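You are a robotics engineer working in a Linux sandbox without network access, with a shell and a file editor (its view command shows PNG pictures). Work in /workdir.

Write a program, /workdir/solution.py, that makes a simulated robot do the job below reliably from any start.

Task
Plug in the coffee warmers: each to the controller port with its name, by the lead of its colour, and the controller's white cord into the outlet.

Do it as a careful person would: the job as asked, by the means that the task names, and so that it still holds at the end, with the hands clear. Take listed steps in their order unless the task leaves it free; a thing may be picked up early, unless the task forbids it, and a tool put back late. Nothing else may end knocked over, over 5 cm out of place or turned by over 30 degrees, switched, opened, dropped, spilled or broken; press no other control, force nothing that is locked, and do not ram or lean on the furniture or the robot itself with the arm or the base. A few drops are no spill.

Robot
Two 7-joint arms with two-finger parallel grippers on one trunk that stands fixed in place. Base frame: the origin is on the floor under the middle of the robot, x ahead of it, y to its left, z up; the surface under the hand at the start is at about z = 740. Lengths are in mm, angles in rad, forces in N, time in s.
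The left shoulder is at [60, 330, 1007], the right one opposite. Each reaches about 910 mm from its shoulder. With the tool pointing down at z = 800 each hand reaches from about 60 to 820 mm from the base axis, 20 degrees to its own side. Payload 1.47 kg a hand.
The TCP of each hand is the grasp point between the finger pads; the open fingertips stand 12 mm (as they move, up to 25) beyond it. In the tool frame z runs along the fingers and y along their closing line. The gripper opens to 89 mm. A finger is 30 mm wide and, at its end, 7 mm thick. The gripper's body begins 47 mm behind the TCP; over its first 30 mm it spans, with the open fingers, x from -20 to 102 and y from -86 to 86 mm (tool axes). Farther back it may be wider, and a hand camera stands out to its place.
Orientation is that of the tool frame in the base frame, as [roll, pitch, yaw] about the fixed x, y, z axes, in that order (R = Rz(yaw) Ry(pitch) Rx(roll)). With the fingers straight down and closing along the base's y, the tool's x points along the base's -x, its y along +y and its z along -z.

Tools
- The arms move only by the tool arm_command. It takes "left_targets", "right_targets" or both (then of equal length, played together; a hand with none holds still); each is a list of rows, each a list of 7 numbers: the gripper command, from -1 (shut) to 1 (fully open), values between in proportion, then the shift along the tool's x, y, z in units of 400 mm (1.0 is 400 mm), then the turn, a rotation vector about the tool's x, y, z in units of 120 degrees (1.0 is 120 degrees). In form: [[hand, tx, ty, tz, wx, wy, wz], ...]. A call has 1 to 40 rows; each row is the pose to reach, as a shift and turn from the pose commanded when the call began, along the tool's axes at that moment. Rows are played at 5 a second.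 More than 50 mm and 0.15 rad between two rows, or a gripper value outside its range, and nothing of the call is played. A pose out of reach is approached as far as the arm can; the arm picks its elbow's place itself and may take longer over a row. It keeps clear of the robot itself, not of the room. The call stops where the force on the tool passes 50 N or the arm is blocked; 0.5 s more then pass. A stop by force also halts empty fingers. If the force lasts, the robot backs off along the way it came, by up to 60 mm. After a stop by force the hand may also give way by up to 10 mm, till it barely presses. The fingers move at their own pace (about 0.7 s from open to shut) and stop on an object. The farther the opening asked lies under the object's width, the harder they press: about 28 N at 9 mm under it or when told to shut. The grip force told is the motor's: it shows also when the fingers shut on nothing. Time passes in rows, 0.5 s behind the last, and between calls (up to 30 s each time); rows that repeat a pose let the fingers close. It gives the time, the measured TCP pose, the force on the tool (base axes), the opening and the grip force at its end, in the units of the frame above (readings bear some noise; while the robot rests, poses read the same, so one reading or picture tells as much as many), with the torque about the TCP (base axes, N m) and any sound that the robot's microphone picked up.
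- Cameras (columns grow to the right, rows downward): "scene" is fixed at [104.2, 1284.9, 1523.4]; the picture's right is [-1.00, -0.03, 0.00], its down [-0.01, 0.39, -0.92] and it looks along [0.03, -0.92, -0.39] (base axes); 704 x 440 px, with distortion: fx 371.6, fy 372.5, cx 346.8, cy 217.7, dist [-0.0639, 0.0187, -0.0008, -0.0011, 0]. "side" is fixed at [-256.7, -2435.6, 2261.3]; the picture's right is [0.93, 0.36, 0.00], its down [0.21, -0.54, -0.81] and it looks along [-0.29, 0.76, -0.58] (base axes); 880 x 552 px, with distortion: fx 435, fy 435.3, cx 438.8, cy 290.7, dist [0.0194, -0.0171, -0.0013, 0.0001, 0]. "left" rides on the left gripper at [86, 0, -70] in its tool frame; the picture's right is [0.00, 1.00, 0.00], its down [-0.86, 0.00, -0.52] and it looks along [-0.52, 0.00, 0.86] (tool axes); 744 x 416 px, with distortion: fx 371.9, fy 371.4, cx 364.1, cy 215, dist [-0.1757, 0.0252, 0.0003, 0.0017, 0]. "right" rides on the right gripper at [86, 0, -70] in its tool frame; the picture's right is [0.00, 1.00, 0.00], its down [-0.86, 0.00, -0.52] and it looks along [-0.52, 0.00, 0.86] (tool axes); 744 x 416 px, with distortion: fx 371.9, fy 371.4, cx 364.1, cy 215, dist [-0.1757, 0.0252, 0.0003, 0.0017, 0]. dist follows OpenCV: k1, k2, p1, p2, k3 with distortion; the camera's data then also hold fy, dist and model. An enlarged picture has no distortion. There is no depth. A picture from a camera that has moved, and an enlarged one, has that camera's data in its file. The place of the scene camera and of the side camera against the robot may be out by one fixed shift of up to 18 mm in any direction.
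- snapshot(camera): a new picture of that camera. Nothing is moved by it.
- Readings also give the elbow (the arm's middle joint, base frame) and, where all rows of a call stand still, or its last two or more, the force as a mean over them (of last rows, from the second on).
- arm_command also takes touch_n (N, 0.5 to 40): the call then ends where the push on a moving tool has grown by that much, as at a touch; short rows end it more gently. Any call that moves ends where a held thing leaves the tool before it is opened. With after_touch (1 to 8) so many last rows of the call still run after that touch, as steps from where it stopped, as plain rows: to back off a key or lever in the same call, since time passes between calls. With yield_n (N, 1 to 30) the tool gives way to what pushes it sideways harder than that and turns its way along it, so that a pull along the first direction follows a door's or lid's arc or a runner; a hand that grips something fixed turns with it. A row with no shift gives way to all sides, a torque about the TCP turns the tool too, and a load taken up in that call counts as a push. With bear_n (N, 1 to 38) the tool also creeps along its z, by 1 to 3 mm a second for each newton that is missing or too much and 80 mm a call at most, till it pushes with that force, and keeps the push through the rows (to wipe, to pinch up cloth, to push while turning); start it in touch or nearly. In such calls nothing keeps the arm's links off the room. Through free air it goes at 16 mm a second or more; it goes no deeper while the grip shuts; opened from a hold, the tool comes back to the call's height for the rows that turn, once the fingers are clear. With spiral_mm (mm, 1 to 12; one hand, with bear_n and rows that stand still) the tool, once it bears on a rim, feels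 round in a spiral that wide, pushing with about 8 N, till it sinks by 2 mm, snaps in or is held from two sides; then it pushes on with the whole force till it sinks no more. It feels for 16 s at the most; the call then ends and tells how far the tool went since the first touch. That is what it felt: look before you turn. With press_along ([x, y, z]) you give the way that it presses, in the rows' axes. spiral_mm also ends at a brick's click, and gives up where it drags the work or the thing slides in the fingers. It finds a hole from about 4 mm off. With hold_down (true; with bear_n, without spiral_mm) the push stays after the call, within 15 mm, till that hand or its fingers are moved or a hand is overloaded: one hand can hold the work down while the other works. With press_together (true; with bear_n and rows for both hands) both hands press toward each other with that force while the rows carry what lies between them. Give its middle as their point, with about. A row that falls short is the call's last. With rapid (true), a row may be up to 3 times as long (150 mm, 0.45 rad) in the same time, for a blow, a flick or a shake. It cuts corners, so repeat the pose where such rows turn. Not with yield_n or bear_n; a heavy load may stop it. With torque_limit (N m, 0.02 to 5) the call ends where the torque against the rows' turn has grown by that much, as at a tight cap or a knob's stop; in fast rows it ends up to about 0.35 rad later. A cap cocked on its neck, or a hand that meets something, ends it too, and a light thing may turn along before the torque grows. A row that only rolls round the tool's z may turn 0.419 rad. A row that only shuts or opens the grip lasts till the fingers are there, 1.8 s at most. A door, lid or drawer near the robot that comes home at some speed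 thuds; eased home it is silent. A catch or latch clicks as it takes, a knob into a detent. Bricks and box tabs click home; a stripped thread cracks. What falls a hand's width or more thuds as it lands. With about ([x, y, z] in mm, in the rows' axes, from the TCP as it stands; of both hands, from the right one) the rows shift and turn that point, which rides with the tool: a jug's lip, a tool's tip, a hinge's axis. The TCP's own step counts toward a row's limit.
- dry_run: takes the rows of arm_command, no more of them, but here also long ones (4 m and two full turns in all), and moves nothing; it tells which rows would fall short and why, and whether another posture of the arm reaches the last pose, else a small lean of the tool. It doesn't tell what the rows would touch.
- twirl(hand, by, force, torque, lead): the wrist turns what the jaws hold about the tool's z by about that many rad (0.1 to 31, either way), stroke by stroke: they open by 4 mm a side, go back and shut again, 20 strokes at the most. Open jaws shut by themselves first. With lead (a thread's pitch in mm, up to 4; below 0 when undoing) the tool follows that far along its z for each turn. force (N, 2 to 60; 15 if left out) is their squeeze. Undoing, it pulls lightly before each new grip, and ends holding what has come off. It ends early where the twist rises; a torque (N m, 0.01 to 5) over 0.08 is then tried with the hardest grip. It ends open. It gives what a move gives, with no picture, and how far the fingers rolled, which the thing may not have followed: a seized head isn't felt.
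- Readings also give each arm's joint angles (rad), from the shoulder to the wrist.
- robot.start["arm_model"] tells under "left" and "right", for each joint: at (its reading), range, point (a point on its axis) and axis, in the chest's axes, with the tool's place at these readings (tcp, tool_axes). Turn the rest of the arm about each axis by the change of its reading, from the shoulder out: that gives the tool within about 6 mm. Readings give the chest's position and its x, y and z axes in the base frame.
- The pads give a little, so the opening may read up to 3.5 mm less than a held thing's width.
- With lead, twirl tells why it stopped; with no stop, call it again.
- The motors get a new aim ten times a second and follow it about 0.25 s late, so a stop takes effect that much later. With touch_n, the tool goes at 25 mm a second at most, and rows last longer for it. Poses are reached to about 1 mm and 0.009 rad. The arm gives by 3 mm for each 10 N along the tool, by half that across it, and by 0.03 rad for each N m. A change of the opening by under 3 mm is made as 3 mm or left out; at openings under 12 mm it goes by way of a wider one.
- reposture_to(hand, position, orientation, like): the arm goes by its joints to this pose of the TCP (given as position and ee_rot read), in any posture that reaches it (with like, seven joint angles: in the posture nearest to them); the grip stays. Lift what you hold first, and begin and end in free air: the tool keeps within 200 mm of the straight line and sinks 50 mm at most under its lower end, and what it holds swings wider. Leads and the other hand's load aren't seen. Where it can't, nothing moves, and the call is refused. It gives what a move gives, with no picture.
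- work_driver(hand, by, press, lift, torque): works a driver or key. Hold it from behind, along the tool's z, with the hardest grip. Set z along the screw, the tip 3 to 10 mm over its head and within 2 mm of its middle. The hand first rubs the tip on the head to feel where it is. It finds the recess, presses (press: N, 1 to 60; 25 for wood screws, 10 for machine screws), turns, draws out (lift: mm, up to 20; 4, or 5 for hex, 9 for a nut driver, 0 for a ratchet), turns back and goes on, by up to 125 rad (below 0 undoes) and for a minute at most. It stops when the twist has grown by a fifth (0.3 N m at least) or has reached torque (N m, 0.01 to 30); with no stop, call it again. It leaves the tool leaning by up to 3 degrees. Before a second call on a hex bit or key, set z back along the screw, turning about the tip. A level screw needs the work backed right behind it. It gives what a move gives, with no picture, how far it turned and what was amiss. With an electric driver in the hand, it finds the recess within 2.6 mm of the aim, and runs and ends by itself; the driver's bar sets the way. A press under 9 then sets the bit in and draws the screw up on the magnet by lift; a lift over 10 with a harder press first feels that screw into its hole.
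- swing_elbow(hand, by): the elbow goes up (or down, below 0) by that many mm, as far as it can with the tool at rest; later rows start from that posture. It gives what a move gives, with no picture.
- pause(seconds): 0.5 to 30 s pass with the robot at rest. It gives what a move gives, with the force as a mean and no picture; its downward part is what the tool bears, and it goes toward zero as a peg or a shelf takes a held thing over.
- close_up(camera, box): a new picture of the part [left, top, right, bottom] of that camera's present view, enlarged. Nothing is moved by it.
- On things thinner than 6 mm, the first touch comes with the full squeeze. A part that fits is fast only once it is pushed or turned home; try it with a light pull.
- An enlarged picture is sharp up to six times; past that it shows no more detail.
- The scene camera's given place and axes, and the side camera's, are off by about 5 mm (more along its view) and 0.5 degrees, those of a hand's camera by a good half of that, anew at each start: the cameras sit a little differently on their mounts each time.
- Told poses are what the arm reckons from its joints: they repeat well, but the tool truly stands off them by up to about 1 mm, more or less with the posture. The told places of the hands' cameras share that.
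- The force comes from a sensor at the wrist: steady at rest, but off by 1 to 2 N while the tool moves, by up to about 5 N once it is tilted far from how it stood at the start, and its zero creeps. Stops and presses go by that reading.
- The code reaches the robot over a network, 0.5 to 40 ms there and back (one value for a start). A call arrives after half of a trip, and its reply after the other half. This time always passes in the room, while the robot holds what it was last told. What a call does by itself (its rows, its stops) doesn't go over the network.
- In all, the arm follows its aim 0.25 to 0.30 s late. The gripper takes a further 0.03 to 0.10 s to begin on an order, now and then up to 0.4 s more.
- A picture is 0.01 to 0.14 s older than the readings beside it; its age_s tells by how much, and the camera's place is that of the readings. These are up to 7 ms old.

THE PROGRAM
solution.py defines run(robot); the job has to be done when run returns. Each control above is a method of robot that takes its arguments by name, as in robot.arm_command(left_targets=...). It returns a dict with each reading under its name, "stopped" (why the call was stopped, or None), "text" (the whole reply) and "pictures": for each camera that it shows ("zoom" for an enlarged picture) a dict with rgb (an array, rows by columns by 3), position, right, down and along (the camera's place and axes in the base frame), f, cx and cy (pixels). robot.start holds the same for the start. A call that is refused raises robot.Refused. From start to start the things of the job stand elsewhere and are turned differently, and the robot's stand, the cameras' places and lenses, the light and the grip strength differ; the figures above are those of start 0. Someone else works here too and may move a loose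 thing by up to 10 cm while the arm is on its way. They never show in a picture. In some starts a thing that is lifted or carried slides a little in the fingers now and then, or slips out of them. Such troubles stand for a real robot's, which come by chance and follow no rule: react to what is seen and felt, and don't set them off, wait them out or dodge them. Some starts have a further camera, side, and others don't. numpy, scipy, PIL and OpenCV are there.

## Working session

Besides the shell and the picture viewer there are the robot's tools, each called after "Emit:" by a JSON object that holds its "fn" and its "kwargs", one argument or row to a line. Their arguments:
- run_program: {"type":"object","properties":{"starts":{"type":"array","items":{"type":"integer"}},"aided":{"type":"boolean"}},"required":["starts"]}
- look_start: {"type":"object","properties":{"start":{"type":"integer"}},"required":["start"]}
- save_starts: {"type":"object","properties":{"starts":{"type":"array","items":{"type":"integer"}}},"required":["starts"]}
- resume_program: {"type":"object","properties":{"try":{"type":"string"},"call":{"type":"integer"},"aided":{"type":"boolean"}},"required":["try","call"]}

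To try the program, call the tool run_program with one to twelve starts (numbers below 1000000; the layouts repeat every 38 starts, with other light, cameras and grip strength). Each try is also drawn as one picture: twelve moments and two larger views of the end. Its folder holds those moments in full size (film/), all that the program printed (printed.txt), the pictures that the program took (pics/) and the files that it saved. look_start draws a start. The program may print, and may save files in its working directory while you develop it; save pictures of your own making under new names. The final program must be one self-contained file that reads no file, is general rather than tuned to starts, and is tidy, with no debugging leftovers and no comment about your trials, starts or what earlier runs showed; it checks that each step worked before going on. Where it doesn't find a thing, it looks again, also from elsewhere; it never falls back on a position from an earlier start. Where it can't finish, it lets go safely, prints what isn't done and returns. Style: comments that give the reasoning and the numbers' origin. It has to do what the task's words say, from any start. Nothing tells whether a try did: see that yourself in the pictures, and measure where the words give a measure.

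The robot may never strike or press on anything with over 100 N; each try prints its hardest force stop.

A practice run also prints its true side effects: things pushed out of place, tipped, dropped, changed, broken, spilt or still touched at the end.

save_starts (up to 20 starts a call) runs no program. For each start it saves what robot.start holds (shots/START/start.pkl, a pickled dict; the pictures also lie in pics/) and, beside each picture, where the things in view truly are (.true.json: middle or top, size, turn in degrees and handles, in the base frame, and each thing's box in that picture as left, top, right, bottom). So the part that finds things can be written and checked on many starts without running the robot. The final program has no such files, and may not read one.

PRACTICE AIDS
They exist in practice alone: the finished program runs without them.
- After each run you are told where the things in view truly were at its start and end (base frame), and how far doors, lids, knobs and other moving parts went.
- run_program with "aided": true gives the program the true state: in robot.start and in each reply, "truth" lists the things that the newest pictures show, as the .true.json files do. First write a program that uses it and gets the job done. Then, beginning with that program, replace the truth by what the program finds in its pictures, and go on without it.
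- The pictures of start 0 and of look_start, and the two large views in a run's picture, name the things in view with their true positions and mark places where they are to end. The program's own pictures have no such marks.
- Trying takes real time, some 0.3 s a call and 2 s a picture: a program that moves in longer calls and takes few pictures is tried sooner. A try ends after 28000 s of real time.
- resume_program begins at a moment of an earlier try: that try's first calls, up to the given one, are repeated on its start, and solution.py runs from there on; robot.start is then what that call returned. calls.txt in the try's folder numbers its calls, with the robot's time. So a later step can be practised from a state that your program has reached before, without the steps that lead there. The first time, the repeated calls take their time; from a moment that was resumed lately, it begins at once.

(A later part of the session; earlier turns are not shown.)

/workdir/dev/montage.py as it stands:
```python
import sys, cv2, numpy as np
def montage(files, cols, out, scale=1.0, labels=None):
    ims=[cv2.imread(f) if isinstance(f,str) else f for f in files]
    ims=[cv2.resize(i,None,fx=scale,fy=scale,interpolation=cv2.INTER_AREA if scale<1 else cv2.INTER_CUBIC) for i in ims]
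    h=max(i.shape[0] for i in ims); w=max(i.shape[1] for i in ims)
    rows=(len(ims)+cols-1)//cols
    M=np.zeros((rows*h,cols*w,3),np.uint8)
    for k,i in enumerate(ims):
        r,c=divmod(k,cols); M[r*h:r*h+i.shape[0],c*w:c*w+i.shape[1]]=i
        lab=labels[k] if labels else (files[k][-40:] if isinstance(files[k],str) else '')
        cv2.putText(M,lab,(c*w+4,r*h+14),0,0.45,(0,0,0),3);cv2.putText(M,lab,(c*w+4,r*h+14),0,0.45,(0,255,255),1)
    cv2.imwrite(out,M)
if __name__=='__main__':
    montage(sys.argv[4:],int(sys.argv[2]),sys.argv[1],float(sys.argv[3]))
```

```bash
cd /workdir && sed -n 420,860p dev/core.py
```

```text
    """The table in front of the devices as seen from above, a pixel to the mm."""

    def __init__(self, view, row, middle, size, height):
        self.low = np.append(middle[:2] - np.array(size) / 2, row.origin[2] + height)
        points = (self.low + grid(np.arange(size[0]), np.arange(size[1]), [0])).reshape(*size, 3)
        rgb = sample(view.rgb, view.project(points))
        seen = np.isfinite(rgb[..., 0])
        # Whatever stands above the table by the devices is drawn beyond their foot.
        ahead = row.gap(points) > 0
        rgb = np.nan_to_num(rgb)
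        self.masks = {colour: mask & ahead for colour, mask in colour_masks(rgb, 9).items()}
        grey = rgb.mean(2)
        usual = np.median(grey[seen & ahead]) if (seen & ahead).any() else 128
        coarse = np.where(seen & ahead, grey, usual)[::5, ::5].clip(0, 255).astype(np.uint8)
        table = cv2.resize(cv2.medianBlur(coarse, 21), grey.shape[::-1]).astype(np.float32)
        # White plastic is a fifth brighter than the table or more; shadows keep half its light.
        self.masks["white"] = (rgb.min(2) > 1.17 * table) & ahead
        gaudy = np.ptp(rgb, axis=2) > np.maximum(0.3 * rgb.max(2), 30)
        gaudy &= ~cv2.dilate(np.uint8(sum(self.masks.values())), np.ones((7, 7), np.uint8)).astype(bool)
        # Right beside a plug its shadow is darker, but only a few mm wide.
        dark = cv2.morphologyEx(np.uint8(grey < 0.45 * table), cv2.MORPH_OPEN, np.ones((7, 7), np.uint8)) > 0
        self.masks["clutter"] = (gaudy | dark) & (row.gap(points) > 8)

    def at(self, mask, points):
        """A mask's values at points of the base frame; the border stands for what lies beyond."""
        i, j = (np.clip(np.rint(points[..., k] - self.low[k]).astype(int), 0, mask.shape[k] - 1) for k in (0, 1))
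        return mask[i, j]

    def others(self, colour):
        """Everything that is neither table nor of this colour."""
        return np.any([mask for c, mask in self.masks.items() if c != colour], 0)

    def plugs(self, colour):
        """The plugs of this colour, best first: a thick body, a cord behind it and nothing ahead."""
        kind = MAINS if colour == "white" else BARREL
        own = self.masks[colour]
        r, h = kind.width / 2, kind.length / 2
        cores = np.argwhere(cv2.distanceTransform(np.uint8(own), cv2.DIST_L2, 5)[::2, ::2] > 0.55 * r) * 2
        if not len(cores):
            return []
        cores = self.low + np.c_[cores, np.zeros(len(cores))]
        # Another cord lying over the plug counts for half.
        filled = own + 0.5 * np.any([m for c, m in self.masks.items() if c not in (colour, "clutter")], 0)
        zones = [(filled, 1.0, grid(np.linspace(2 - h, h - 2, 7), [-0.72 * r, 0.72 * r], [0])),
                 (filled, 0.4, grid(np.linspace(-h - 28, -h - 6, 6), [0], [0])),
                 (own, -0.5, grid([h + r + 2, h + r + 7], [-0.6 * r, 0, 0.6 * r], [0])),
                 (own, -0.4, grid(np.linspace(-h, h, 5), [-1.2 * r - 3, 1.2 * r + 3], [0])),
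                 (own, -0.3, grid([-h - r - 3, -h - r - 8], [-0.4 * r - 4.5, 0.4 * r + 4.5], [0]))]
        yaws = np.arange(-180, 180, 4)
        scores = np.array([sum(weight * self.at(mask, cores[:, None] + zone @ axes(yaw).T).mean(1)
                               for mask, weight, zone in zones) for yaw in yaws])
        found = []
        while scores.max() > 0.9:
            # Of the poses that fit equally well, the middle one.
            k, i = np.unravel_index(scores.argmax(), scores.shape)
            near = np.linalg.norm(cores - cores[i], axis=1) < kind.length + 10
            ks, js = np.nonzero((scores > scores.max() - 0.03) & near & (abs(wrap(yaws - yaws[k])) < 30)[:, None])
            yaw = wrap(yaws[ks], yaws[k]).mean()
            found.append(Plug(colour, cores[js].mean(0) + h * axes(yaw)[:, 0], yaw))
            scores[:, near] = 0
        return found

    def holds(self, plug):
        """Places along a lead as (point, heading, width): the plug, then every 5 mm of its cord for 250 mm."""
        own = cv2.GaussianBlur(np.float32(self.masks[plug.colour]), (0, 0), 2)
        trail = own + 0.3 * self.others(plug.colour)  # it may pass under another
        point, yaw = plug.point(-plug.kind.length - 8), plug.yaw
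        points = [point]
        for _ in range(53):
            turns = np.arange(-36, 37, 4)
            ways = np.array([-axes(yaw + turn)[:, 0] for turn in turns])
            score = self.at(trail, point + ways[:, None] * np.arange(3, 13)[:, None]).mean(1) - abs(turns) / 400
            if score.max() < 0.2:
                break
            yaw, point = yaw + turns[score.argmax()], point + 5 * ways[score.argmax()]
            points.append(point)
        cord = [(np.mean(points[i - 3:i + 4], 0), heading(points[i - 3] - points[i + 3]), CORD)
                for i in range(4, len(points) - 3)]
        return [(plug.point(-plug.kind.length / 2), plug.yaw, plug.kind.width)] + cord

    def in_the_way(self, colour, middle, yaw, width, opening):
        """What the fingers would meet, coming down round a thing of this colour and width."""
        out = opening / 2 + FINGER + 1
        zone = grid(np.arange(-16, 16.1), np.arange(-out, out + 0.1), [0])
        points = middle + zone @ axes(yaw).T
        beside = abs(zone[:, 1]) > width * 0.65 + 4
        # Less than 15 square mm is noise, or a graze.
        return {c for c, mask in self.masks.items() if self.at(mask, points[beside | (c != colour)]).sum() > 15}


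# ---------------------------------------------------------------- the hands

def finger_model():
    """The open fingertips in the tool frame, and covers that hide where the fingers go on."""
    parts = [box([-15, 46.6, -8], [15, 53, 12], 0.7), box([-14, 44.4, -8], [14.3, 47.6, 10.9], 0.7)]
    covers = [box([-16, 43, -40], [17, 58, -2], 0.5)]
    return [[solid * [1, side, 1] for solid in solids for side in (-1, 1)] for solids in (parts, covers)]


def hand_corners(opening):
    """The hand's outermost points in the tool frame: fingertips, fingers, knuckles, camera."""
    w = opening / 2
    return np.concatenate([grid([-15, 15], [-w - FINGER, w + FINGER], [TIPS]),
                           grid([-15, 15], [-w - 14, w + 14], [0]),
                           grid([-20, 20], [-w - 52, w + 52], [TIPS - 63]),
                           grid([102], [-45, 45], [-47])])


class Hand:
    def __init__(self, robot, name):
        self.robot, self.name = robot, name
        self.side = 1 if name == "left" else -1
        self.shoulder = np.array(robot.start["chest position"]) + robot.start["arm_model"][name]["point"][0]
        self.opening = OPEN
        self.angles = np.zeros(3)  # yaw, tilt, roll; yaw counts on past half a turn, as the wrist does
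        self.camera_shift, self.gains = np.zeros(3), np.ones(3)
        self.sounds = ""
        self.read(robot.start)

    def read(self, reply):
        self.position = np.array(reply[f"{self.name}_position"], float)
        self.axes = Rotation.from_euler("xyz", reply[f"{self.name}_ee_rot"]).as_matrix()
        yaw, pitch, roll = Rotation.from_matrix(self.axes @ tool_axes((0, 0, 0))).as_euler("ZYX", degrees=True)
        self.angles = np.array([wrap(yaw, self.angles[0]), -pitch, roll])
        self.force = np.array(reply[f"{self.name}_ft_force"], float)
        self.width = reply[f"{self.name}_grip_width"]
        self.sounds += " ".join(line for line in reply["text"].splitlines() if line.startswith("heard"))

    # Reach

    def reaches(self, position, angles):
        """By the arm model the wrist lies 247 mm behind the TCP and 76 mm off the tool's axis,
        and at most 649 mm from the shoulder; 635 keeps the elbow a little bent."""
        along = tool_axes(angles)[:, 2]
        arm = position - 247 * along - self.shoulder
        return np.hypot(np.linalg.norm(np.cross(arm, along)) - 76, arm @ along) < 635

    def wrist_yaw(self, position, yaw, margin=0.0):
        """This yaw as the wrist can take it, or None.

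        The last joint ends where the camera looks straight away from the
        shoulder; the elbow adds about 30 degrees.  More than 200 degrees the
        other way would wind a cord round the fingers on the way back.
        """
        middle = heading(position - self.shoulder) + 85 * self.side
        yaw = wrap(yaw, middle)
        return yaw if abs(yaw - middle) <= 115 - margin else None

    # Moving

    def play(self, steps, **options):
        """Play (shift, turn) rows in the tool's axes; returns why they were stopped, if so."""
        grip = 2 * self.opening / OPEN - 1
        rows = [[grip, *map(float, shift / 400), *map(float, turn / 120)] for shift, turn in steps]
        try:
            reply = self.robot.arm_command(**{f"{self.name}_targets": rows}, **options)
        except self.robot.Refused as refusal:
            raise Setback(refusal) from None
        self.read(reply)
        return reply["stopped"]

    def move(self, position, angles=None, step=35.0):
        """Go there in a straight line through free air."""
        angles = self.angles if angles is None else np.array(angles, float)
        # Rows count from the pose last commanded, so a hand that was pressing on something needs a second go.
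        for _ in range(2):
            start, first = self.position, self.angles
            count = 1 + int(max(np.linalg.norm(position - start) / step, abs(angles - first).sum() / 7))
            # Twenty rows a call keep each call's turn under half a circle.
            for shares in np.array_split(np.arange(1, count + 1) / count, 1 + (count - 1) // 20):
                steps = [((start + share * (position - start) - self.position) @ self.axes,
                          Rotation.from_matrix(self.axes.T @ tool_axes(first + share * (angles - first)))
                          .as_rotvec(degrees=True)) for share in shares]
                stopped = self.play(steps + steps[-1:])
                if stopped:
                    raise Setback(stopped)
            if np.linalg.norm(self.position - position) < 6 and abs(self.angles - angles).max() < 3:
                return
            if np.linalg.norm(self.force) > 8:
                break
        raise Setback(f"the {self.name} hand fell short of {np.round(position)}")

    def settle(self, position, angles):
        """Move, and correct the millimetre by which the arm may miss."""
        for _ in range(3):
            self.move(position, angles, step=20)
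            if np.linalg.norm(self.position - position) < 0.6:
                break

    def shift(self, vector, step=10.0, turn=np.zeros(3), **options):
        """Shift (and turn by a rotation vector) from the pose last commanded, not from the one reached."""
        count = min(1 + int(np.linalg.norm(vector) / step), 39)
        steps = [(vector @ self.axes * i / count, turn @ self.axes * i / count) for i in range(1, count + 1)]
        return self.play(steps + steps[-1:], **options)

    def grip(self, opening):
        """Open or shut the fingers; five rows are the second that they need."""
        self.opening = opening
        return self.play([(np.zeros(3), np.zeros(3))] * 5)

    def within_reach(self, position, angles):
        """That place, drawn back from the devices as far as the arm's length demands."""
        return next((position - back * X for back in range(0, 150, 5) if self.reaches(position - back * X, angles)),
                    position)

    def posture(self, position, yaw):
        """Rough joint angles for a pose, with the elbow out to its own side.

        That keeps the arm off the upright upper arm, where joints 1 and 3 spin,
        and leaves the last joint room to turn the hand from the socket outward.
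        """
        inward = -self.side * np.radians(heading(position - self.shoulder))
        return [inward - 1.3, 0.8, 1.4, 2.1, -0.85, 1.0, inward + self.side * np.radians(yaw) - 2.6]

    def travel(self, position, angles, opening=OPEN):
        """Go there with empty fingers, by the joints, which may let the hand sink by 50 mm on the way."""
        level = TABLE + ROW_HEIGHT + TIPS + 50
        if self.position[2] < level - 5:
            self.move(self.within_reach(np.append(self.position[:2], level), self.angles))
        above = self.within_reach(np.append(position[:2], max(level, position[2])), angles)
        try:
            reply = self.robot.reposture_to(
                hand=self.name, position=above.tolist(),
                orientation=Rotation.from_matrix(tool_axes(angles)).as_euler("xyz").tolist(),
                like=[float(angle) for angle in self.posture(above, angles[0])])
            self.angles = np.array(angles, float)
            self.read(reply)
        except self.robot.Refused:
            self.move(above, angles)
        self.opening = opening
        self.move(position, angles)

    # Looking

    def look(self):
        picture = self.robot.snapshot(camera=self.name)["pictures"][self.name]
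        return View(picture, self.axes @ self.camera_shift, self.gains)

    def look_closely(self, point, size):
        """An enlarged picture of about `size` mm round a point."""
        picture = self.robot.start["pictures"][self.name]
        x, y, z = (point - self.position) @ self.axes - self.camera_shift - [86, 0, -70]
        depth = -0.52 * x + 0.86 * z  # the camera's place and axes on the hand are as told
        middle = np.array([y, -0.86 * x - 0.52 * z]) / depth * picture["f"] + [picture["cx"], picture["cy"]]
        half = size / 2 / depth * picture["f"]
        frame = np.clip(np.r_[middle - half, middle + half], 0, picture["rgb"].shape[1::-1] * 2)
        reply = self.robot.close_up(camera=self.name, box=[int(v) for v in frame])
        return View(reply["pictures"]["zoom"], self.axes @ self.camera_shift, self.gains)

    def calibrate(self):
        """Find the camera's colour cast from the grey table, and its true place on the hand
        (some mm off the told one) from the outline of the open fingers."""
        self.camera_shift, self.gains = np.zeros(3), np.ones(3)
        view = self.look()
        bright = view.rgb.max(2)
        grey = view.rgb[(np.ptp(view.rgb, axis=2) < 0.25 * bright) & (bright > 80) & (bright < 240)]
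        cast = np.median(grey, 0)
        self.gains = cast.mean() / cast
        fingers = finger_model()
        self.camera_shift, met = fit_outline(
            view, -bright, lambda x: [placed(solids, self.position - self.axes @ x, self.axes) for solids in fingers],
            np.zeros(3), [5] * 3, (8, 5, 2, 1, 1))
        return met > 0.85


# ---------------------------------------------------------------- the job

GRIP_BACK = 22.0  # TCP behind a plug's front: the hand, 20 mm ahead of the TCP, then clears a device
PLAIN = 0.27      # strength of the edges along a plug that is really there
HOME = 3.5        # a plug that is home never seems to stand out farther
MOST_TRIES = 20   # steps and setbacks spent on one socket before it is given up


class Job:
    def __init__(self, robot):
        self.robot = robot
        self.left, self.right = Hand(robot, "left"), Hand(robot, "right")
        self.sockets = []
        self.row = None

    @property
    def table(self):
        return self.row.origin[2] if self.row else TABLE

    def park(self, hand):
        """High up and out to its own side, clear of the things and of the other hand."""
        place = np.array([400.0, 330.0 * hand.side, 1080.0])
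        if np.linalg.norm(hand.position - place) > 20:
            hand.travel(place, (15 * hand.side, 0, 0))

    def make_way(self, hand):
        self.park(self.left if hand is self.right else self.right)

    # Finding the sockets

    def survey(self):
        for hand in (self.left, self.right):
            # From these places the fingers stand out against the table.
            for x, y in ((330, 230), (280, 180), (380, 280)):
                hand.travel(np.array([x, y * hand.side, 950.0]), (0, 0, 0))
                if hand.calibrate():
                    break
            else:
                raise Setback(f"the {hand.name} camera does not show its fingers")
        self.find_ports()

    def glance(self, hand, x, y):
        """A picture of the devices' fronts, from above their tops."""
        self.make_way(hand)
        hand.travel(np.array([x, y, 905.0]), (0, 28, 0))
        return hand.look()

    def study(self, hand, place, size=50):
        """An enlarged picture of a socket, from just before and above it."""
        self.make_way(hand)
        position = place - 65 * X + 55 * Z
        tilt = next((t for t in range(0, 30, 5) if hand.reaches(position + 80 * Z, (0, t, 0))), 30)
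        if np.linalg.norm(hand.position - position) < 200 and abs(hand.position[2] - position[2]) < 20:
            hand.opening = OPEN
            hand.move(position, (0, tilt, 0))
        else:
            hand.travel(position, (0, tilt, 0))
        return hand.look_closely(place, size)

    def find_ports(self):
        rings = []
        stops = [(530, -180), (530, 0), (530, 170), (530, 380),
                 (570, -280), (570, -90), (570, 80), (570, 280), (570, 460),
                 (470, -230), (470, -50), (470, 130), (470, 400)]
        for x, y in stops:
            for colour, place in find_rings(self.glance(self.left if y > 50 else self.right, x, y)):
                if all(c != colour or np.linalg.norm(p - place) > 30 for c, p in rings):
                    rings.append((colour, place))
            pairs = [[p for c, p in rings if c == colour] for colour in COLOURS]
            if all(len(pair) == 2 for pair in pairs):
                break
        else:
            raise Setback("the six ports were not found")
        # The controller has the three rings of different colours that lie closest together.
        choice = min(grid(*[[0, 1]] * 3), key=lambda c: np.ptp([pair[i][1] for pair, i in zip(pairs, c)]))
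        sockets = []
        for colour, pair, i in zip(COLOURS, pairs, choice):
            sockets += [Socket(colour, "controller", pair[i], self.right),
                        Socket(colour, "warmer", pair[1 - i], self.left)]
        for socket in sorted(sockets, key=lambda s: -s.place[1]):
            for offset in (0 * Y, 15 * Y, -15 * Y):
                place = fit_ring(self.study(socket.hand, socket.place + offset), socket.colour, socket.place)
                if place is not None:
                    socket.place = place
                    break
            else:
                raise Setback(f"{socket} was not made out")
        places = np.array([socket.place for socket in sockets])
        slope = np.polyfit(places[:, 1], places[:, 0], 1)[0]
        self.row = Row(places.mean(0) - PORT_HEIGHT * Z, heading([1, -slope]))
        self.sockets = sockets

    def find_outlet(self):
        """The outlet stands in the row, beyond its last port."""
        last = min((socket.place for socket in self.sockets), key=lambda place: place[1])
        for back, aside in ((150, 120), (120, 170), (180, 60), (150, 260), (110, 100)):
            guess = find_outlet(self.glance(self.right, last[0] - back, last[1] - aside), self.row)
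            place = None if guess is None else fit_outlet(self.study(self.right, guess), self.row, guess)
            if place is not None:
                self.sockets.append(Socket("white", "outlet", place, self.right))
                return
        raise Setback("the outlet was not found")

    # Finding a plug

    def overview(self, hand, y, nearer=0.0, height=3.0):
        """A plan of the table round y, from 440 mm above it."""
        self.make_way(hand)
        y = np.clip(y, -400, 50) if hand is self.right else np.clip(y, -50, 400)
        hand.travel(np.array([455.0 - nearer, y, self.table + 360]), (0, -8, 0))
        return Plan(hand.look(), self.row, np.array([510.0, y]), (520, 900), height)

    def partner(self, socket):
        return next((s for s in self.sockets if s.colour == socket.colour and s is not socket), None)

    def plug_for(self, socket, plan):
        """The loose plug that belongs in this socket: of a lead's two, the one on its side."""
        partner = self.partner(socket)
        plugs = [p for p in plan.plugs(socket.colour)
                 if all(np.linalg.norm((p.front - s.place)[:2]) > 30 for s in self.sockets if s.filled and s is partner)]
        if partner is None:
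            # Other white things stand about; the plug is the one with a cord, which leads to the controller.
            controller = min((s.place for s in self.sockets if s.device == "controller"), key=lambda p: p[1])
            return next((p for p in plugs if len(plan.holds(p)) > 12 and np.linalg.norm(p.front - controller) < 380),
                        None)
        toward = np.sign(socket.place[1] - partner.place[1])
        if not partner.filled and len(plugs) < 2:
            plugs = [p for p in plugs if toward * (p.front[1] - (socket.place[1] + partner.place[1]) / 2) > -100]
        return max(plugs[:2], key=lambda p: toward * p.front[1], default=None)

    def confirm(self, hand, *guesses):
        """A plug's exact pose from an enlarged picture, or None if the thing is not shaped like it."""
        kind = guesses[0].kind
        for guess in guesses:
            guess.front[2] = self.table + kind.width / 2
        view = hand.look_closely(guesses[0].point(-kind.length / 2), 80)
        plug, met = max((fit_lying(view, guess) for guess in guesses), key=lambda fit: fit[1])
        return plug if met > 0.5 else None

    def search(self, sockets):
        """The socket to serve next, the loose plugs by socket and the plan; looks from elsewhere till there is one."""
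        hand = sockets[0].hand
        other = self.left if hand is self.right else self.right
        y = np.mean([s.place[1] for s in sockets]) if hand is self.right else 400
        height = 14.0 if sockets[0].colour == "white" else 5.0
        for looker, aside, nearer in ((hand, 0, 0), (hand, 0, 110), (hand, -170 * hand.side, -30),
                                      (hand, 170 * hand.side, 40), (other, 0, 40)):
            plan = self.overview(looker, y + aside, nearer, height)
            plugs = {socket: plug for socket in sockets if (plug := self.plug_for(socket, plan))}
            for socket in sorted(plugs, key=lambda s: self.rank(s, plugs, plan)):
                if plug := self.confirm(looker, plugs[socket]):
                    return socket, {**plugs, socket: plug}, plan
        for socket in sockets:
            socket.tries += 5
        raise Setback("no loose plug was found")

    # Picking up

    def stance(self, hand, middle, yaw, opening, most_lean):
        """Tool angles for gripping across `yaw` at a point of the table, or None.

        By the devices the knuckles need room, so the hand leans away from them
        as little as will do.  It keeps 3 mm clear.
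        """
        yaw = hand.wrist_yaw(middle, yaw)
        if yaw is None:
            return None
        away = -np.sign(np.sin(np.radians(yaw - self.row.yaw)))
        for lean in np.arange(0, most_lean + 0.1, 2.5):
            angles = np.array([yaw, 0, away * lean])
            position = self.grip_position(middle, angles, opening)
            corners = position + hand_corners(opening) @ tool_axes(angles).T
            if self.row.gap(corners).min() > 3 and hand.reaches(position + 50 * Z, angles):
                return angles
        return None
```

```bash
cd /workdir && sed -n 860,1300p dev/core.py
```

```text
    def grip_position(self, middle, angles, opening):
        """The TCP with `middle` halfway between the fingers and their tips down on the table."""
        frame = tool_axes(angles)
        lowest = (hand_corners(opening) @ frame.T)[:, 2].min()
        return middle + frame[:, 2] * (self.table - lowest - middle[2]) / frame[2, 2]

    def hover(self, hand, middle, angles, opening):
        """Look from 50 mm above a grip, where the fingers hide nothing of it."""
        self.make_way(hand)
        hand.travel(self.grip_position(middle, angles, opening) + 50 * Z, angles, opening)
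        return Plan(hand.look(), self.row, middle, (200, 200), middle[2] - self.table)

    def touch_down(self, hand, position, angles):
        """Lower the fingertips till they touch; returns how far above `position` that was."""
        hand.settle(position + 50 * Z, angles)
        # Nothing that lies on the table is as high as 18 mm, but a cord may hang there.
        if hand.shift(-32 * Z, step=4, touch_n=6):
            raise Setback("the fingers met something above the table")
        hand.settle(position + 18 * Z, angles)
        hand.shift(-21 * Z, step=1.0, touch_n=3)
        return hand.position[2] - position[2]

    def pick_up(self, hand, plug, flipped=False):
        """Grip a plug that lies on the table.  Returns it as then seen, or None if it is hemmed in."""
        kind = plug.kind
        opening = kind.width + (6 if kind is BARREL else 10)
        # Leaning by more than 15 degrees, the pads would not reach round a barrel plug.
        most_lean = 15 if kind is BARREL else 0
        back = kind.length / 2 if flipped else GRIP_BACK
        angles = self.stance(hand, plug.point(-back), plug.yaw + 180 * flipped, opening, most_lean)
        if angles is None:
            return None
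        plan = self.hover(hand, plug.point(-back), angles, opening)
        seen = [p for p in plan.plugs(plug.colour) if np.linalg.norm(p.front - plug.front) < 40]
        plug = self.confirm(hand, *seen, plug)
        if plug is None:
            raise Setback("the plug is no longer there")
        middle = plug.point(-back)
        angles = self.stance(hand, middle, plug.yaw + 180 * flipped, opening, most_lean)
        # So near, the hand's shadow leaves only the coloured leads to be told from the table.
        if angles is None or plan.in_the_way(plug.colour, middle, plug.yaw, kind.width, opening) & set(COLOURS):
            return None
        if self.touch_down(hand, self.grip_position(middle, angles, opening), angles) > 3:
            raise Setback("the fingers came down on something")
        # A leaning hand's lower finger rises as it shuts; the hand sinks by as much.
        sink = (opening - kind.width) / 2 * abs(np.sin(np.radians(angles[2])))
        hand.opening = 0
        hand.play([(-sink * Z @ hand.axes, np.zeros(3))] * 5)
        if abs(hand.width - kind.width) > 2.5:
            raise Setback(f"the fingers shut to {hand.width} mm on the {plug.colour} plug")
        return plug

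    def lift(self, hand, height):
        """Raise what is held by `height`, and draw back to where the hand can turn (85 mm from the row)."""
        hand.move(hand.position + 12 * Z, step=6)
        back = max(85 - self.row.gap(hand.position), 0)
        hand.move(hand.position + (height - 12) * Z - back * self.row.inward, step=15)

    def let_go(self, hand):
        """Open enough to leave a plug without stirring its neighbours, and rise clear."""
        hand.grip(min(max(hand.width, hand.opening) + 12, OPEN))
        hand.shift(30 * Z)

    # Making a plug fit to be picked up

    def free_spot(self, hand, plan, plug, yaw, shunned=()):
        """Where a plug's front may be laid: clear of other things and of the shunned places, near by, in reach."""
        room = cv2.distanceTransform(np.uint8(~plan.others(plug.colour)), cv2.DIST_L2, 5)
        spots = plug.front + grid(np.arange(-220, 121, 10), np.arange(-200, 201, 10), [0])
        body = spots[:, None] + np.arange(-70, 11, 10)[:, None] * axes(yaw)[:, 0]
        score = np.minimum(plan.at(room, body).min(1), 40) - 0.06 * np.linalg.norm(spots - plug.front, axis=1)
        if len(shunned):
            score += np.minimum(np.linalg.norm((spots[:, None] - shunned)[..., :2], axis=2).min(1), 55)
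        score -= 0.5 * np.maximum(110 - self.row.gap(body).min(1), 0) + np.maximum(350 - body[..., 0].min(1), 0)
        score -= np.maximum(np.linalg.norm((spots - hand.shoulder)[:, :2], axis=1) - 620, 0)
        # Toward the cord it always has slack; the other way it might tug at the far end.
        score -= 0.3 * np.maximum((spots - plug.front) @ axes(plug.yaw)[:, 0], 0)
        return spots[score.argmax()]

    def lay_down(self, hand, position, angles):
        hand.move(np.append(position[:2], hand.position[2]), angles, step=20)
        hand.shift((self.table + TIPS + 1 - hand.position[2]) * Z, step=4, touch_n=4)
        self.let_go(hand)

    def draw_out(self, hand, plug, spots, plan):
        """Move a lead's end off the first of these spots and onto none of them.

        It is gripped as near to that spot as it lies free.  Returns whether there was such a hold.
        """
        holds = plan.holds(plug)
        for i in np.argsort([np.linalg.norm(hold[0] - spots[0]) for hold in holds]):
            point, yaw, width = holds[i]
            point, opening = np.append(point[:2], self.table + width / 2), width + 13
            stances = [a for turn in (0, 180) if (a := self.stance(hand, point, yaw + turn, opening, 0)) is not None]
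            if stances and not plan.in_the_way(plug.colour, point, yaw, width, opening + 2):
                break
        else:
            return False
        angles = stances[0]
        near = self.hover(hand, point, angles, opening)
        zone = point + grid(np.arange(-12, 13), np.arange(-opening / 2, opening / 2 + 0.1), [0]) @ axes(yaw).T
        own = near.at(near.masks[plug.colour], zone)
        if own.sum() < 10 * width:
            raise Setback(f"the {plug.colour} lead is no longer there")
        self.touch_down(hand, self.grip_position(zone[own].mean(0), angles, opening), angles)
        hand.grip(0)
        if not 1 < hand.width < width + 5:
            raise Setback(f"the fingers shut to {hand.width} mm on the {plug.colour} lead")
        # The lead moves along with the hand up to some 50 mm beyond the hold.
        end = np.array([hold[0] for hold in holds[:i + 10]]) - plug.front
        goal = hand.position - plug.front + self.free_spot(hand, plan, plug, plug.yaw,
                                                           np.concatenate([spot - end for spot in spots]))
        # A barrel plug is lifted over its neighbours; the mains plug is dragged, so that it stays upright.
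        self.lift(hand, min(25 + 0.6 * np.linalg.norm(point - plug.front), 110) if plug.kind is BARREL else 20)
        self.lay_down(hand, goal, angles)
        return True

    def hook(self, hand, plug, plan):
        """Sweep a lead's end away from the devices with shut fingers, slanted in behind its plug or cord.

        At 40 degrees only the fingertips come near the wall.  Their lower edge
        then stands 15 mm from it, and the lead's own width is needed besides.
        Returns whether there was a place for this, 50 mm aside from any seated plug.
        """
        inward = self.row.inward

        def landing(point, width):
            return point + min(width + 6, self.row.gap(point) - 15) * inward

        def fitness(hold):
            point, _, width = hold
            others = plan.in_the_way(plug.colour, landing(point, width) + 3 * inward, self.row.yaw + 90, 0, 0)
            return min(self.row.gap(point) - width - 15, 0), not others - {plug.colour}

        holds = [hold for hold in plan.holds(plug)
                 if all(abs(hold[0][1] - s.place[1]) > 50 for s in self.sockets if s.filled)]
        if not holds:
            return False
        point, _, width = max(holds, key=fitness)
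        angles = np.array([self.row.yaw + 90 * hand.side, 0, -40 * hand.side])
        edge = np.append(landing(point, width)[:2], self.table)
        position = edge - tool_axes(angles) @ [0, FINGER * hand.side, TIPS]
        self.make_way(hand)
        hand.travel(position + 70 * Z, angles, 0)
        self.touch_down(hand, position, angles)
        hand.shift(0.7 * Z)
        # A plug can be picked up at 56 mm from the wall, a cord at 75 mm.
        far = 56 if width > CORD and self.cramped(plug) else max(self.row.gap(point) + 35, 75)
        stopped = hand.shift(-(far - width - self.row.gap(edge)) * inward, step=4, touch_n=8)
        hand.shift(20 * Z + 4 * inward)
        if stopped:
            raise Setback(f"the {plug.colour} lead could not be swept out")
        return True

    def make_room(self, socket, plugs, plan):
        """Free this socket's plug.  Of the leads that lie too close, the outermost is moved first."""
        plug = plugs[socket]
        spots = [p.point(-GRIP_BACK) for p in sorted(plugs.values(), key=lambda p: p is not plug)]
        close = self.in_the_way(plug, plan, 14) | {plug.colour}

        def gap(p):
            return self.row.gap(min((hold[0] for hold in plan.holds(p)), key=lambda h: np.linalg.norm(h - spots[0])))

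        # Where that has not helped, the other is moved for a change.
        leads = sorted((p for p in plugs.values() if p.colour in close), key=gap, reverse=socket.tries % 4 != 0)
        if not (any(self.draw_out(socket.hand, p, spots, plan) for p in leads) or self.hook(socket.hand, plug, plan)):
            raise Setback(f"the {plug.colour} plug cannot be got at")

    def turn_round(self, hand, plug, plan):
        """Turn a plug that points where the wrist cannot follow, gripping it the other way round."""
        plug = self.pick_up(hand, plug, flipped=True)
        if plug is None:
            return False
        # Of the turns that the wrist can make, the one that leaves the plug best for the next grip.
        turns = [t for t in range(-150, 151, 10) if hand.wrist_yaw(hand.position, hand.angles[0] + t, 15) is not None
                 and abs(hand.wrist_yaw(hand.position, hand.angles[0] + t) - hand.angles[0] - t) < 1]
        turn = min(turns, key=lambda t: abs(wrap(plug.yaw + t - 60 * hand.side)) + 0.2 * abs(t))
        goal = self.free_spot(hand, plan, plug, plug.yaw + turn) - plug.kind.length / 2 * axes(plug.yaw + turn)[:, 0]
        self.lift(hand, 30)
        self.lay_down(hand, goal, (hand.angles[0] + turn, 0, 0))
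        return True

    # Plugging in

    def in_hand(self, hand, kind, front, pitch):
        """Where the held plug's front now is in the tool frame, and its pitch against the hand."""
        if abs(hand.width - kind.width) > 2.5:
            raise Setback("the plug has left the fingers")
        frame = hand.axes @ tool_axes((0, 0, 0)) @ axes(0, pitch)
        place = hand.position + hand.axes @ (front * [1, 0, 1])  # the fingers centre it
        view = hand.look_closely(place - (kind.length / 2 + 2) * frame[:, 0], 62)
        offset, strength = fit_from_behind(view, kind.held(hand.width), kind.cord, place, frame, [3.5, 0.3, 3.5, 7])
        if strength < PLAIN:
            raise Setback("the held plug was not made out")
        return (place + frame @ offset[:3] - hand.position) @ hand.axes, pitch + offset[3]

    def aim(self, socket, front, pitch):
        """The tool pose at which a held plug's pins just reach the socket; `front` is in the tool frame."""
        hand, kind = socket.hand, socket.kind
        pins = front + tool_axes((0, 0, 0)) @ axes(0, pitch)[:, 0] * kind.pins
        # Leaning toward the device, the hand would soon touch it; the socket takes up the rest.
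        tilt = max(-pitch, -3)
        # A round plug may be rolled, which brings the wrist nearer to its shoulder.
        for roll in range(0, 31 if kind is BARREL else 1, 5):
            angles = np.array([self.row.yaw, tilt, -roll * hand.side])
            position = socket.place - tool_axes(angles) @ pins
            if hand.reaches(position + kind.pins * self.row.inward, angles):
                break
        return position, angles

    def push_home(self, socket, mouth, angles):
        """Push till the plug snaps in; at the TCP's place `mouth` its pins just reach the socket.

        Returns how deep the hand got.  The arm gives like a spring of 2.5 N a mm
        and dips as it does, so each step also sets the hand upright again and
        yields to what the socket pushes sideways.
        """
        hand, inward, pins = socket.hand, self.row.inward, socket.kind.pins
        hand.sounds, rest = hand.sounds.replace("snap", ""), hand.force

        def step(ahead):
            force = hand.force - rest
            give = np.clip(0.15 * (force - force @ inward * inward), -1, 1) + 0.15 * ahead * Z
            upright = Rotation.from_matrix(tool_axes(angles) @ hand.axes.T).as_rotvec(degrees=True)
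            return hand.shift(ahead * inward + give, step=1.5, turn=0.7 * upright)

        hand.shift(((mouth - hand.position) @ inward + pins) * inward, step=1.0, touch_n=4)
        for _ in range(30):
            depth, push = (hand.position - mouth) @ inward, (rest - hand.force) @ inward
            # Plugs take up to 35 N.  Deeper than the pins are long, the plug is sliding in the fingers.
            # It snaps in 2 mm short of home, and 20 N take it the rest of the way.
            most = 20 if "snap" in hand.sounds else 41 if depth > 2.5 else 14
            if push > most or depth > pins + 3 or step(2.0):
                break
        for _ in range(6):
            push = (rest - hand.force) @ inward
            if push < 2:
                break
            step(-push / 3.2)
        return depth

    def insert(self, socket, plug, plan):
        """Carry the plug that has just been gripped to the socket and push it home."""
        hand, kind, inward = socket.hand, socket.kind, self.row.inward
        front, pitch = (plug.front - hand.position) @ hand.axes, 0.0
        self.lift(hand, 55)
        mouth, angles = self.aim(socket, front * [1, 0, 1], pitch)
        hand.move(np.append((mouth - 45 * inward)[:2], hand.position[2]), angles, step=25)
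        # Should the pins miss, they are tried a little to each side.
        for miss in (0 * Z, 1.5 * Z, -2 * Z, 2 * Y, -2 * Y):
            hand.move(mouth - 22 * inward, angles, step=10)
            front, pitch = self.in_hand(hand, kind, front, pitch)
            # It has to stand out of the fingers (15 mm), lie well between their tips and about level.
            if -front[0] < 17.5 or front[2] > TIPS - 1 or not -14 < pitch < (9 if kind is BARREL else 5):
                break
            mouth, angles = self.aim(socket, front, pitch)
            hand.settle(mouth + miss - 4 * inward, angles)
            if self.push_home(socket, mouth + miss, angles) > 2.5 or "snap" in hand.sounds:
                self.let_go(hand)
                return
            hand.shift(-5 * inward)
        goal = self.free_spot(hand, plan, Plug(plug.colour, socket.place - 110 * inward, 0), 0) - GRIP_BACK * X
        self.lay_down(hand, goal, (self.row.yaw, 0, 0))
        raise Setback(f"the {plug.colour} plug did not go in and was laid down")

    def standoff(self, socket):
        """How far the plug in this socket still stands out, or None if there is none."""
        kind, frame = socket.kind, axes(self.row.yaw)
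        guess = socket.place - kind.pins / 3 * self.row.inward
        view = self.study(socket.hand, socket.place - 20 * self.row.inward, 70)
        if kind is BARREL:
            shoulder = view.project(guess + np.arange(-30, -18)[:, None] * self.row.inward)
            there = np.median(sample(view.tint(socket.colour), shoulder[None])) > 15
        else:
            there = fit_outlet(view, self.row, socket.place) is None
        if not there:
            return None
        offset, _ = fit_from_behind(view, kind.seated, kind.cord, guess, frame, [kind.pins / 2, 0.7, 0.7, 2])
        # The camera looks down at 45 degrees, so a plug that seems high seems as much farther in.
        out = kind.pins / 3 - offset[0] - offset[2]
        return out

    def press_home(self, socket):
        """Push a plug home by its shoulder, the fingers astride its relief.

        This takes no friction, so it works where the plug has slid in the grip.
        """
        hand, kind, inward = socket.hand, socket.kind, self.row.inward
        mouth, angles = self.aim(socket, np.array([-kind.length - 15, 0, TIPS - kind.width / 2 - 2]), 0)
        start = mouth + (kind.pins - socket.standoff - 3) * inward
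        hand.opening = kind.width + 14
        hand.move(start + 40 * Z, angles)
        hand.settle(start, angles)
        hand.grip(kind.neck + 1)
        self.push_home(socket, mouth, angles)
        hand.shift(-2 * inward)
        self.let_go(hand)

    def check(self, socket, snapped):
        """See whether this socket's plug is home, and press it home if it is only part of the way in.

        The camera tells that to 2 mm, so a plug that was heard to snap in gets the benefit of the doubt.
        """
        socket.standoff = self.standoff(socket)
        for _ in range(2):
            if socket.filled and socket.standoff > (HOME if snapped else HOME / 2):
                self.press_home(socket)
                socket.standoff, snapped = self.standoff(socket), True

    # The order of work

    def in_the_way(self, plug, plan, slack):
        """What fingers that stand `slack` wider than a plug would meet in gripping it."""
        width = plug.kind.width
        return plan.in_the_way(plug.colour, plug.point(-GRIP_BACK), plug.yaw, width, width + slack)

    def cramped(self, plug):
        """Whether a plug lies along the devices with too little room for even a leaning hand."""
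        return self.row.gap(plug.point(-GRIP_BACK)) < 20 + 27 * abs(np.sin(np.radians(plug.yaw - self.row.yaw)))

    def rank(self, socket, plugs, plan):
        """Sorts the sockets so that no cord comes to lie on a plug that is still loose.

        A cord leaves its socket within a fan, between straight out and 45 degrees
        toward its other end, till it is back where it lay.
        """
        partner = self.partner(socket)
        toward = np.sign(partner.place[1] - socket.place[1]) if partner else 0
        far = max(self.row.gap(plugs[socket].front), 150) + 40
        covered = 0
        for grip in (p.point(-GRIP_BACK) for s, p in plugs.items() if s is not socket):
            aside, out = toward * (grip[1] - socket.place[1]), self.row.gap(grip)
            covered = max(covered, min(aside + 40, out + 10 - aside, far - out))
        return (socket.tries // 6, not self.cramped(plugs[socket]), covered // 15,
                bool(self.in_the_way(plugs[socket], plan, 3)), -toward * socket.place[1])

    def work_on(self, sockets):
        """One step toward filling one of these sockets, which all belong to one hand."""
        socket, plugs, plan = self.search(sockets)
        hand, plug = socket.hand, plugs[socket]
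        socket.tries += 1
        print(f"{socket}: {plug.colour} plug at {np.round(plug.front[:2])}, heading {plug.yaw:.0f}")
        if self.cramped(plug):
            if self.hook(hand, plug, plan):
                return
        elif not self.in_the_way(plug, plan, 3):
            if hand.wrist_yaw(plug.front, plug.yaw) is None:
                if self.turn_round(hand, plug, plan):
                    return
            elif held := self.pick_up(hand, plug):
                self.insert(socket, held, plan)
                self.check(socket, "snap" in hand.sounds)
                return
        self.make_room(socket, plugs, plan)

    def release(self, hand):
        """Put down whatever the hand still holds; by the devices that may be a plug in its socket."""
        if hand.opening == 0 and hand.width > 1:
            if self.row.gap(hand.position) > 50:
                hand.shift((self.table + TIPS - hand.position[2]) * Z, step=4, touch_n=4)
            self.let_go(hand)

    def attempt(self, step, *arguments):
        """Take a step; after a setback both hands let go.  Returns whether it went through."""
        try:
            step(*arguments)
            return True
        except Setback as setback:
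            print(f"setback: {setback}")
            for hand in (self.left, self.right):
                self.release(hand)
            return False

    def empty(self):
        """The sockets to serve next: those of the first device that has any left."""
        for device in ("controller", "warmer", "outlet"):
            if sockets := [s for s in self.sockets if s.device == device and not s.filled and s.tries < MOST_TRIES]:
                return sockets
        return []

    def fill(self):
        while sockets := self.empty():
            if not self.attempt(self.work_on, sockets):
                for socket in sockets:
                    socket.tries += 1

    def popped(self):
        """Whether a plug was heard to come out: a later step may have pulled at its cord."""
        return "pop" in self.left.sounds + self.right.sounds

    def inspect(self):
        for socket in sorted(self.sockets, key=lambda s: -s.place[1]):
            self.attempt(self.check, socket, not self.popped())

    def run(self):
        if any(self.attempt(self.survey) for _ in range(2)):
            self.fill()
            if self.popped():
                self.inspect()
                self.fill()
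            any(self.attempt(self.find_outlet) for _ in range(2))
            for _ in range(3):
                self.fill()
                self.inspect()
                if not self.empty():
                    break
        for hand in (self.right, self.left):
            self.attempt(self.park, hand)
        undone = [str(s) for s in self.sockets if not s.filled or s.standoff > HOME]
        undone += ["the ports"] * (not self.sockets) + ["the outlet"] * (len(self.sockets) < 7)
        print(f"not done: {', '.join(undone)}" if undone else "all seven plugs are in")


def run(robot):
    Job(robot).run()
```

```bash
cd /workdir && cat dev/an.py && cat dev/hooks.py && ls runs | tail -30 && cat dev/camstats.py
```

```text
import sys, pickle, cv2, numpy as np
sys.path.insert(0,'/workdir/dev')
from core import *
import core
from montage import montage
np.set_printoptions(suppress=True, precision=2, linewidth=200)
def load(run):
    import glob
    f=glob.glob(f'/workdir/runs/{run}*/log.pkl')[0] if not run.endswith('.pkl') else run
    return pickle.load(open(f,'rb'))
def pic(log,i):
    k,p=next(iter(log[i][2]['pictures'].items()))
    q=dict(p); q['rgb']=cv2.imdecode(p['rgb'],1); return q
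def pose(log,i,name):
    while f'{name}_position' not in log[i][2]: i-=1
    r=log[i][2]
    return np.array(r[f'{name}_position'],float), Rotation.from_euler('xyz',r[f'{name}_ee_rot']).as_matrix()
def camname(log,i): return log[i][1]['camera']
def bgr(view): return cv2.cvtColor(np.clip(view.rgb,0,255).astype(np.uint8),cv2.COLOR_RGB2BGR)
def draw(im,view,solids,col=(0,0,255)):
    for s in solids:
        h=cv2.convexHull(view.project(s).astype(np.float32))
        cv2.polylines(im,[np.int32(h*16)],True,col,1,cv2.LINE_AA,4)
def drawplug(im,view,p,col=(0,0,255)):
    draw(im,view,placed(p.kind.parts,p.front,axes(p.yaw,p.pitch)),col)
def truths(log,i,colour):
    return [t for t in log[i][2].get('truth',[]) if 'plug' in t['name'] and colour in t['name']]
def show(log,ids,out,cols=3,scale=1.0):
    montage([cv2.cvtColor(pic(log,i)['rgb'],cv2.COLOR_RGB2BGR) for i in ids],cols,'/workdir/view/'+out,scale,[str(i) for i in ids])


# ======================= DEV HOOKS =======================
import pickle as _pk, time as _tm, traceback as _tb
_run = run
_LOG = []
_STATE = {}
_STATES = {}
_BASE = [0]
class _Proxy:
    def __init__(s, robot):
        s._r = robot; s.start = robot.start; s.Refused = robot.Refused
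        _LOG.append(('start', {}, _pack(robot.start)))
    def __getattr__(s, name):
        f = getattr(s._r, name)
        def call(**kw):
            try: r = f(**kw)
            except s.Refused as e:
                print('    [refused]', name, str(e)[:200]); raise
            _LOG.append((name, kw, _pack(r)))
            if r.get('truth'): _STATE['truth'] = r['truth']
            if r.get('stopped') and 'touch_n' not in kw: print('    [stopped]', _n(), r['stopped'])
            for l in r['text'].splitlines():
                if l.startswith('heard') and 'snap' not in l: print('    [', _n(), l, ']')
            return r
        return call
def _pack(r):
    d = dict(r); d['pictures'] = {}
    for k, p in r.get('pictures', {}).items():
        q = dict(p); q['rgb'] = cv2.imencode('.png', p['rgb'])[1]; d['pictures'][k] = q
    return d
def _n(): return _BASE[0] + len(_LOG) - 1
def _truth(kind, front, frame):
    ts = [t for t in _STATE.get('truth', []) if 'plug' in t['name']]
    c = front + frame[:, 0] * (-15.7 if kind is BARREL else -13)
    if not ts: return ''
    t = min(ts, key=lambda t: np.linalg.norm(c - t['centre']))
    return f"err {np.round((c - t['centre']) @ frame, 1)} tilt {t['tilt']}"
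_fp = fit_lying
def fit_lying(view, plug):
    p, met = _fp(view, plug)
    print(f'    [lying {_n()}] {np.round(p.front,1)} yaw {p.yaw:.1f} pitch {p.pitch:.1f} met {met:.2f}', _truth(p.kind, p.front, axes(p.yaw, p.pitch)))
    return p, met
_fb = fit_from_behind
def fit_from_behind(view, layers, cord, front, frame, spread):
    o, st = _fb(view, layers, cord, front, frame, spread); kind = BARREL if cord is BARREL.cord else MAINS
    print(f'    [behind {_n()}] {np.round(o,1)} strength {st:.2f}', _truth(kind, front + frame @ o[:3], frame @ axes(0, o[3])))
    return o, st
for _name in ('make_room', 'draw_out', 'hook', 'turn_round', 'press_home', 'lay_down', 'inspect'):
    if hasattr(Job, _name):
        def _w(s, *a, _f=getattr(Job, _name), _m=_name, **k):
            print(f'    [{_m} {_n()}]', *[x.colour for x in a if isinstance(x, Plug)]); return _f(s, *a, **k)
        setattr(Job, _name, _w)
_sv = Job.survey
def _survey(s):
    _sv(s)
    print('[cal]', np.round(s.left.camera_shift, 1), np.round(s.right.camera_shift, 1), 'row', np.round(s.row.origin, 1), round(s.row.yaw, 2), 'call', len(_LOG)-1)
    print('[sockets]', ' '.join(f'{k.colour[0]}{k.device[0]}{np.round(k.place,1)}' for k in s.sockets))
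Job.survey = _survey
_td = Job.touch_down
def _touch(s, hand, p, a):
    h = _td(s, hand, p, a); print(f'    [touch {_n()}] {h:.1f} angles {np.round(a,1)}'); return h
Job.touch_down = _touch
_ih = Job.in_hand
def _inh(s, *a):
    f, p = _ih(s, *a); print(f'    held at {np.round(f, 1)} pitch {p:.1f}'); return f, p
Job.in_hand = _inh
_so = Job.standoff
def _sto(s, k):
    o = _so(s, k); print(f'    standoff {k} {o if o is None else round(o, 1)}'); return o
Job.standoff = _sto
_ph = Job.push_home
def _push(s, k, mouth, angles):
    n = len(_LOG); h = k.hand; rest = h.force; d = _ph(s, k, mouth, angles); out = []
    for l in _LOG[n:]:
        r = l[2]; p = np.array(r[h.name + '_position']) - mouth; f = np.array(r[h.name + '_ft_force']) - rest
        out.append(f"{p[0]:.1f}/{-f[0]:.0f}" + ('*' if 'snap' in r['text'] else ''))
        if 'snap' in r['text']: out[-1] += f"({p[1]:.1f},{p[2]:.1f})"
    print('    push', ' '.join(out)); return d
Job.push_home = _push
_rk = Job.rank
def _rank(s, k, plugs, plan):
    r = _rk(s, k, plugs, plan); p = plugs[k]
    print(f'      rank {k.colour} gap {s.row.gap(p.point(-22)):.0f} y {p.point(-22)[1]:.0f} yaw {p.yaw:.0f}', [float(x) for x in r[:4]], s.in_the_way(p, plan, 3) or ''); return r
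Job.rank = _rank
_wo = Job.work_on
def _snap(s):
    return dict(row=(s.row.origin.tolist(), s.row.yaw),
        sockets=[(k.colour, k.device, k.place.tolist(), k.hand.name, k.standoff) for k in s.sockets],
        hands={h.name: dict(camera_shift=h.camera_shift.tolist(), gains=np.array(h.gains, float).tolist(), opening=float(h.opening), angles=h.angles.tolist()) for h in (s.left, s.right)})
def _work(s, k):
    _STATES[_BASE[0] + len(_LOG)-1] = _snap(s)
    print(f'[call {_BASE[0] + len(_LOG)-1}]'); return _wo(s, k)
Job.work_on = _work
def run(robot):
    np.set_printoptions(suppress=True); t = _tm.process_time()
    try: _run(_Proxy(robot))
    except Exception: print(_tb.format_exc())
    finally:
        _pk.dump(_LOG, open('log.pkl', 'wb')); _pk.dump(_STATES, open('states.pkl', 'wb')); print('[cpu]', round(_tm.process_time() - t), 'pics', sum(len(l[2]['pictures']) for l in _LOG))
_run2 = run
def run(robot):
    import builtins, io
    buf = io.StringIO(); real = builtins.print
    def _p(*a, **k): real(*a, **k, file=buf)
    globals()['print'] = _p
    try: _run2(robot)
    finally:
        open('trace.txt', 'w').write(buf.getvalue())
        lines = [l for l in buf.getvalue().splitlines() if any(w in l for w in ('setback', 'not done', 'Error', 'stopped', 'heard: p', 'heard: t', 'refused', '[cpu', '[hook', '[draw', '[turn', '[press', 'seven'))]
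        real('\n'.join(l[:130] for l in lines[-12:]))
007_start0
008_start0
009_start0
010_start0
011_start0
011_start1
011_start9
012_start1
013_start1
013_start2
013_start3
013_start4
013_start5
013_start9
014_start10
014_start11
014_start2
014_start4
014_start5
014_start6
014_start7
014_start8
015_start38
015_start39
015_start41
015_start47
016_start43
016_start46
016_start48
016_start77
from an import *
import glob, os
R=[]
for d in sorted(glob.glob('/workdir/shots/*'),key=lambda d:int(os.path.basename(d))):
    s=pickle.load(open(d+'/start.pkl','rb'))
    for n in ('left','right'):
        im=s['pictures'][n]['rgb'].astype(np.float32); g=im.mean(2)
        top=im[:120,250:500].reshape(-1,3); m=np.median(top,0)
        hp=(g-cv2.GaussianBlur(g,(0,0),2))[:120,250:500]
        gr=lambda a: np.hypot(cv2.Sobel(a,-1,1,0),cv2.Sobel(a,-1,0,1))
        a=gr(g); b=gr(cv2.GaussianBlur(g,(0,0),1.5)); k=b>np.percentile(b,99)
        R.append((int(os.path.basename(d)),n,m.mean(),m[0]/m[1],m[2]/m[1],1.48*np.median(abs(hp)),np.median(a[k]/b[k]),np.percentile(g,3),im))
for j,name in ((2,'bright'),(3,'r/g'),(4,'b/g'),(5,'noise'),(6,'sharp'),(7,'black')):
    v=np.array([r[j] for r in R]); o=np.argsort(v)
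    print(name,np.percentile(v,[0,5,25,50,75,95,100]),'low',[f'{R[i][0]}{R[i][1][0]}' for i in o[:6]],'high',[f'{R[i][0]}{R[i][1][0]}' for i in o[::-1][:8]])
pick=[]
for j,lo,hi in ((2,3,4),(3,1,1),(4,1,1),(5,0,2),(6,2,0)):
    o=np.argsort([r[j] for r in R]); pick+=list(o[:lo])+list(o[::-1][:hi])
montage([cv2.cvtColor(R[i][8].astype(np.uint8),cv2.COLOR_RGB2BGR) for i in pick],3,'/workdir/view/a.png',0.7,[f'{R[i][0]}{R[i][1][0]}' for i in pick])
```

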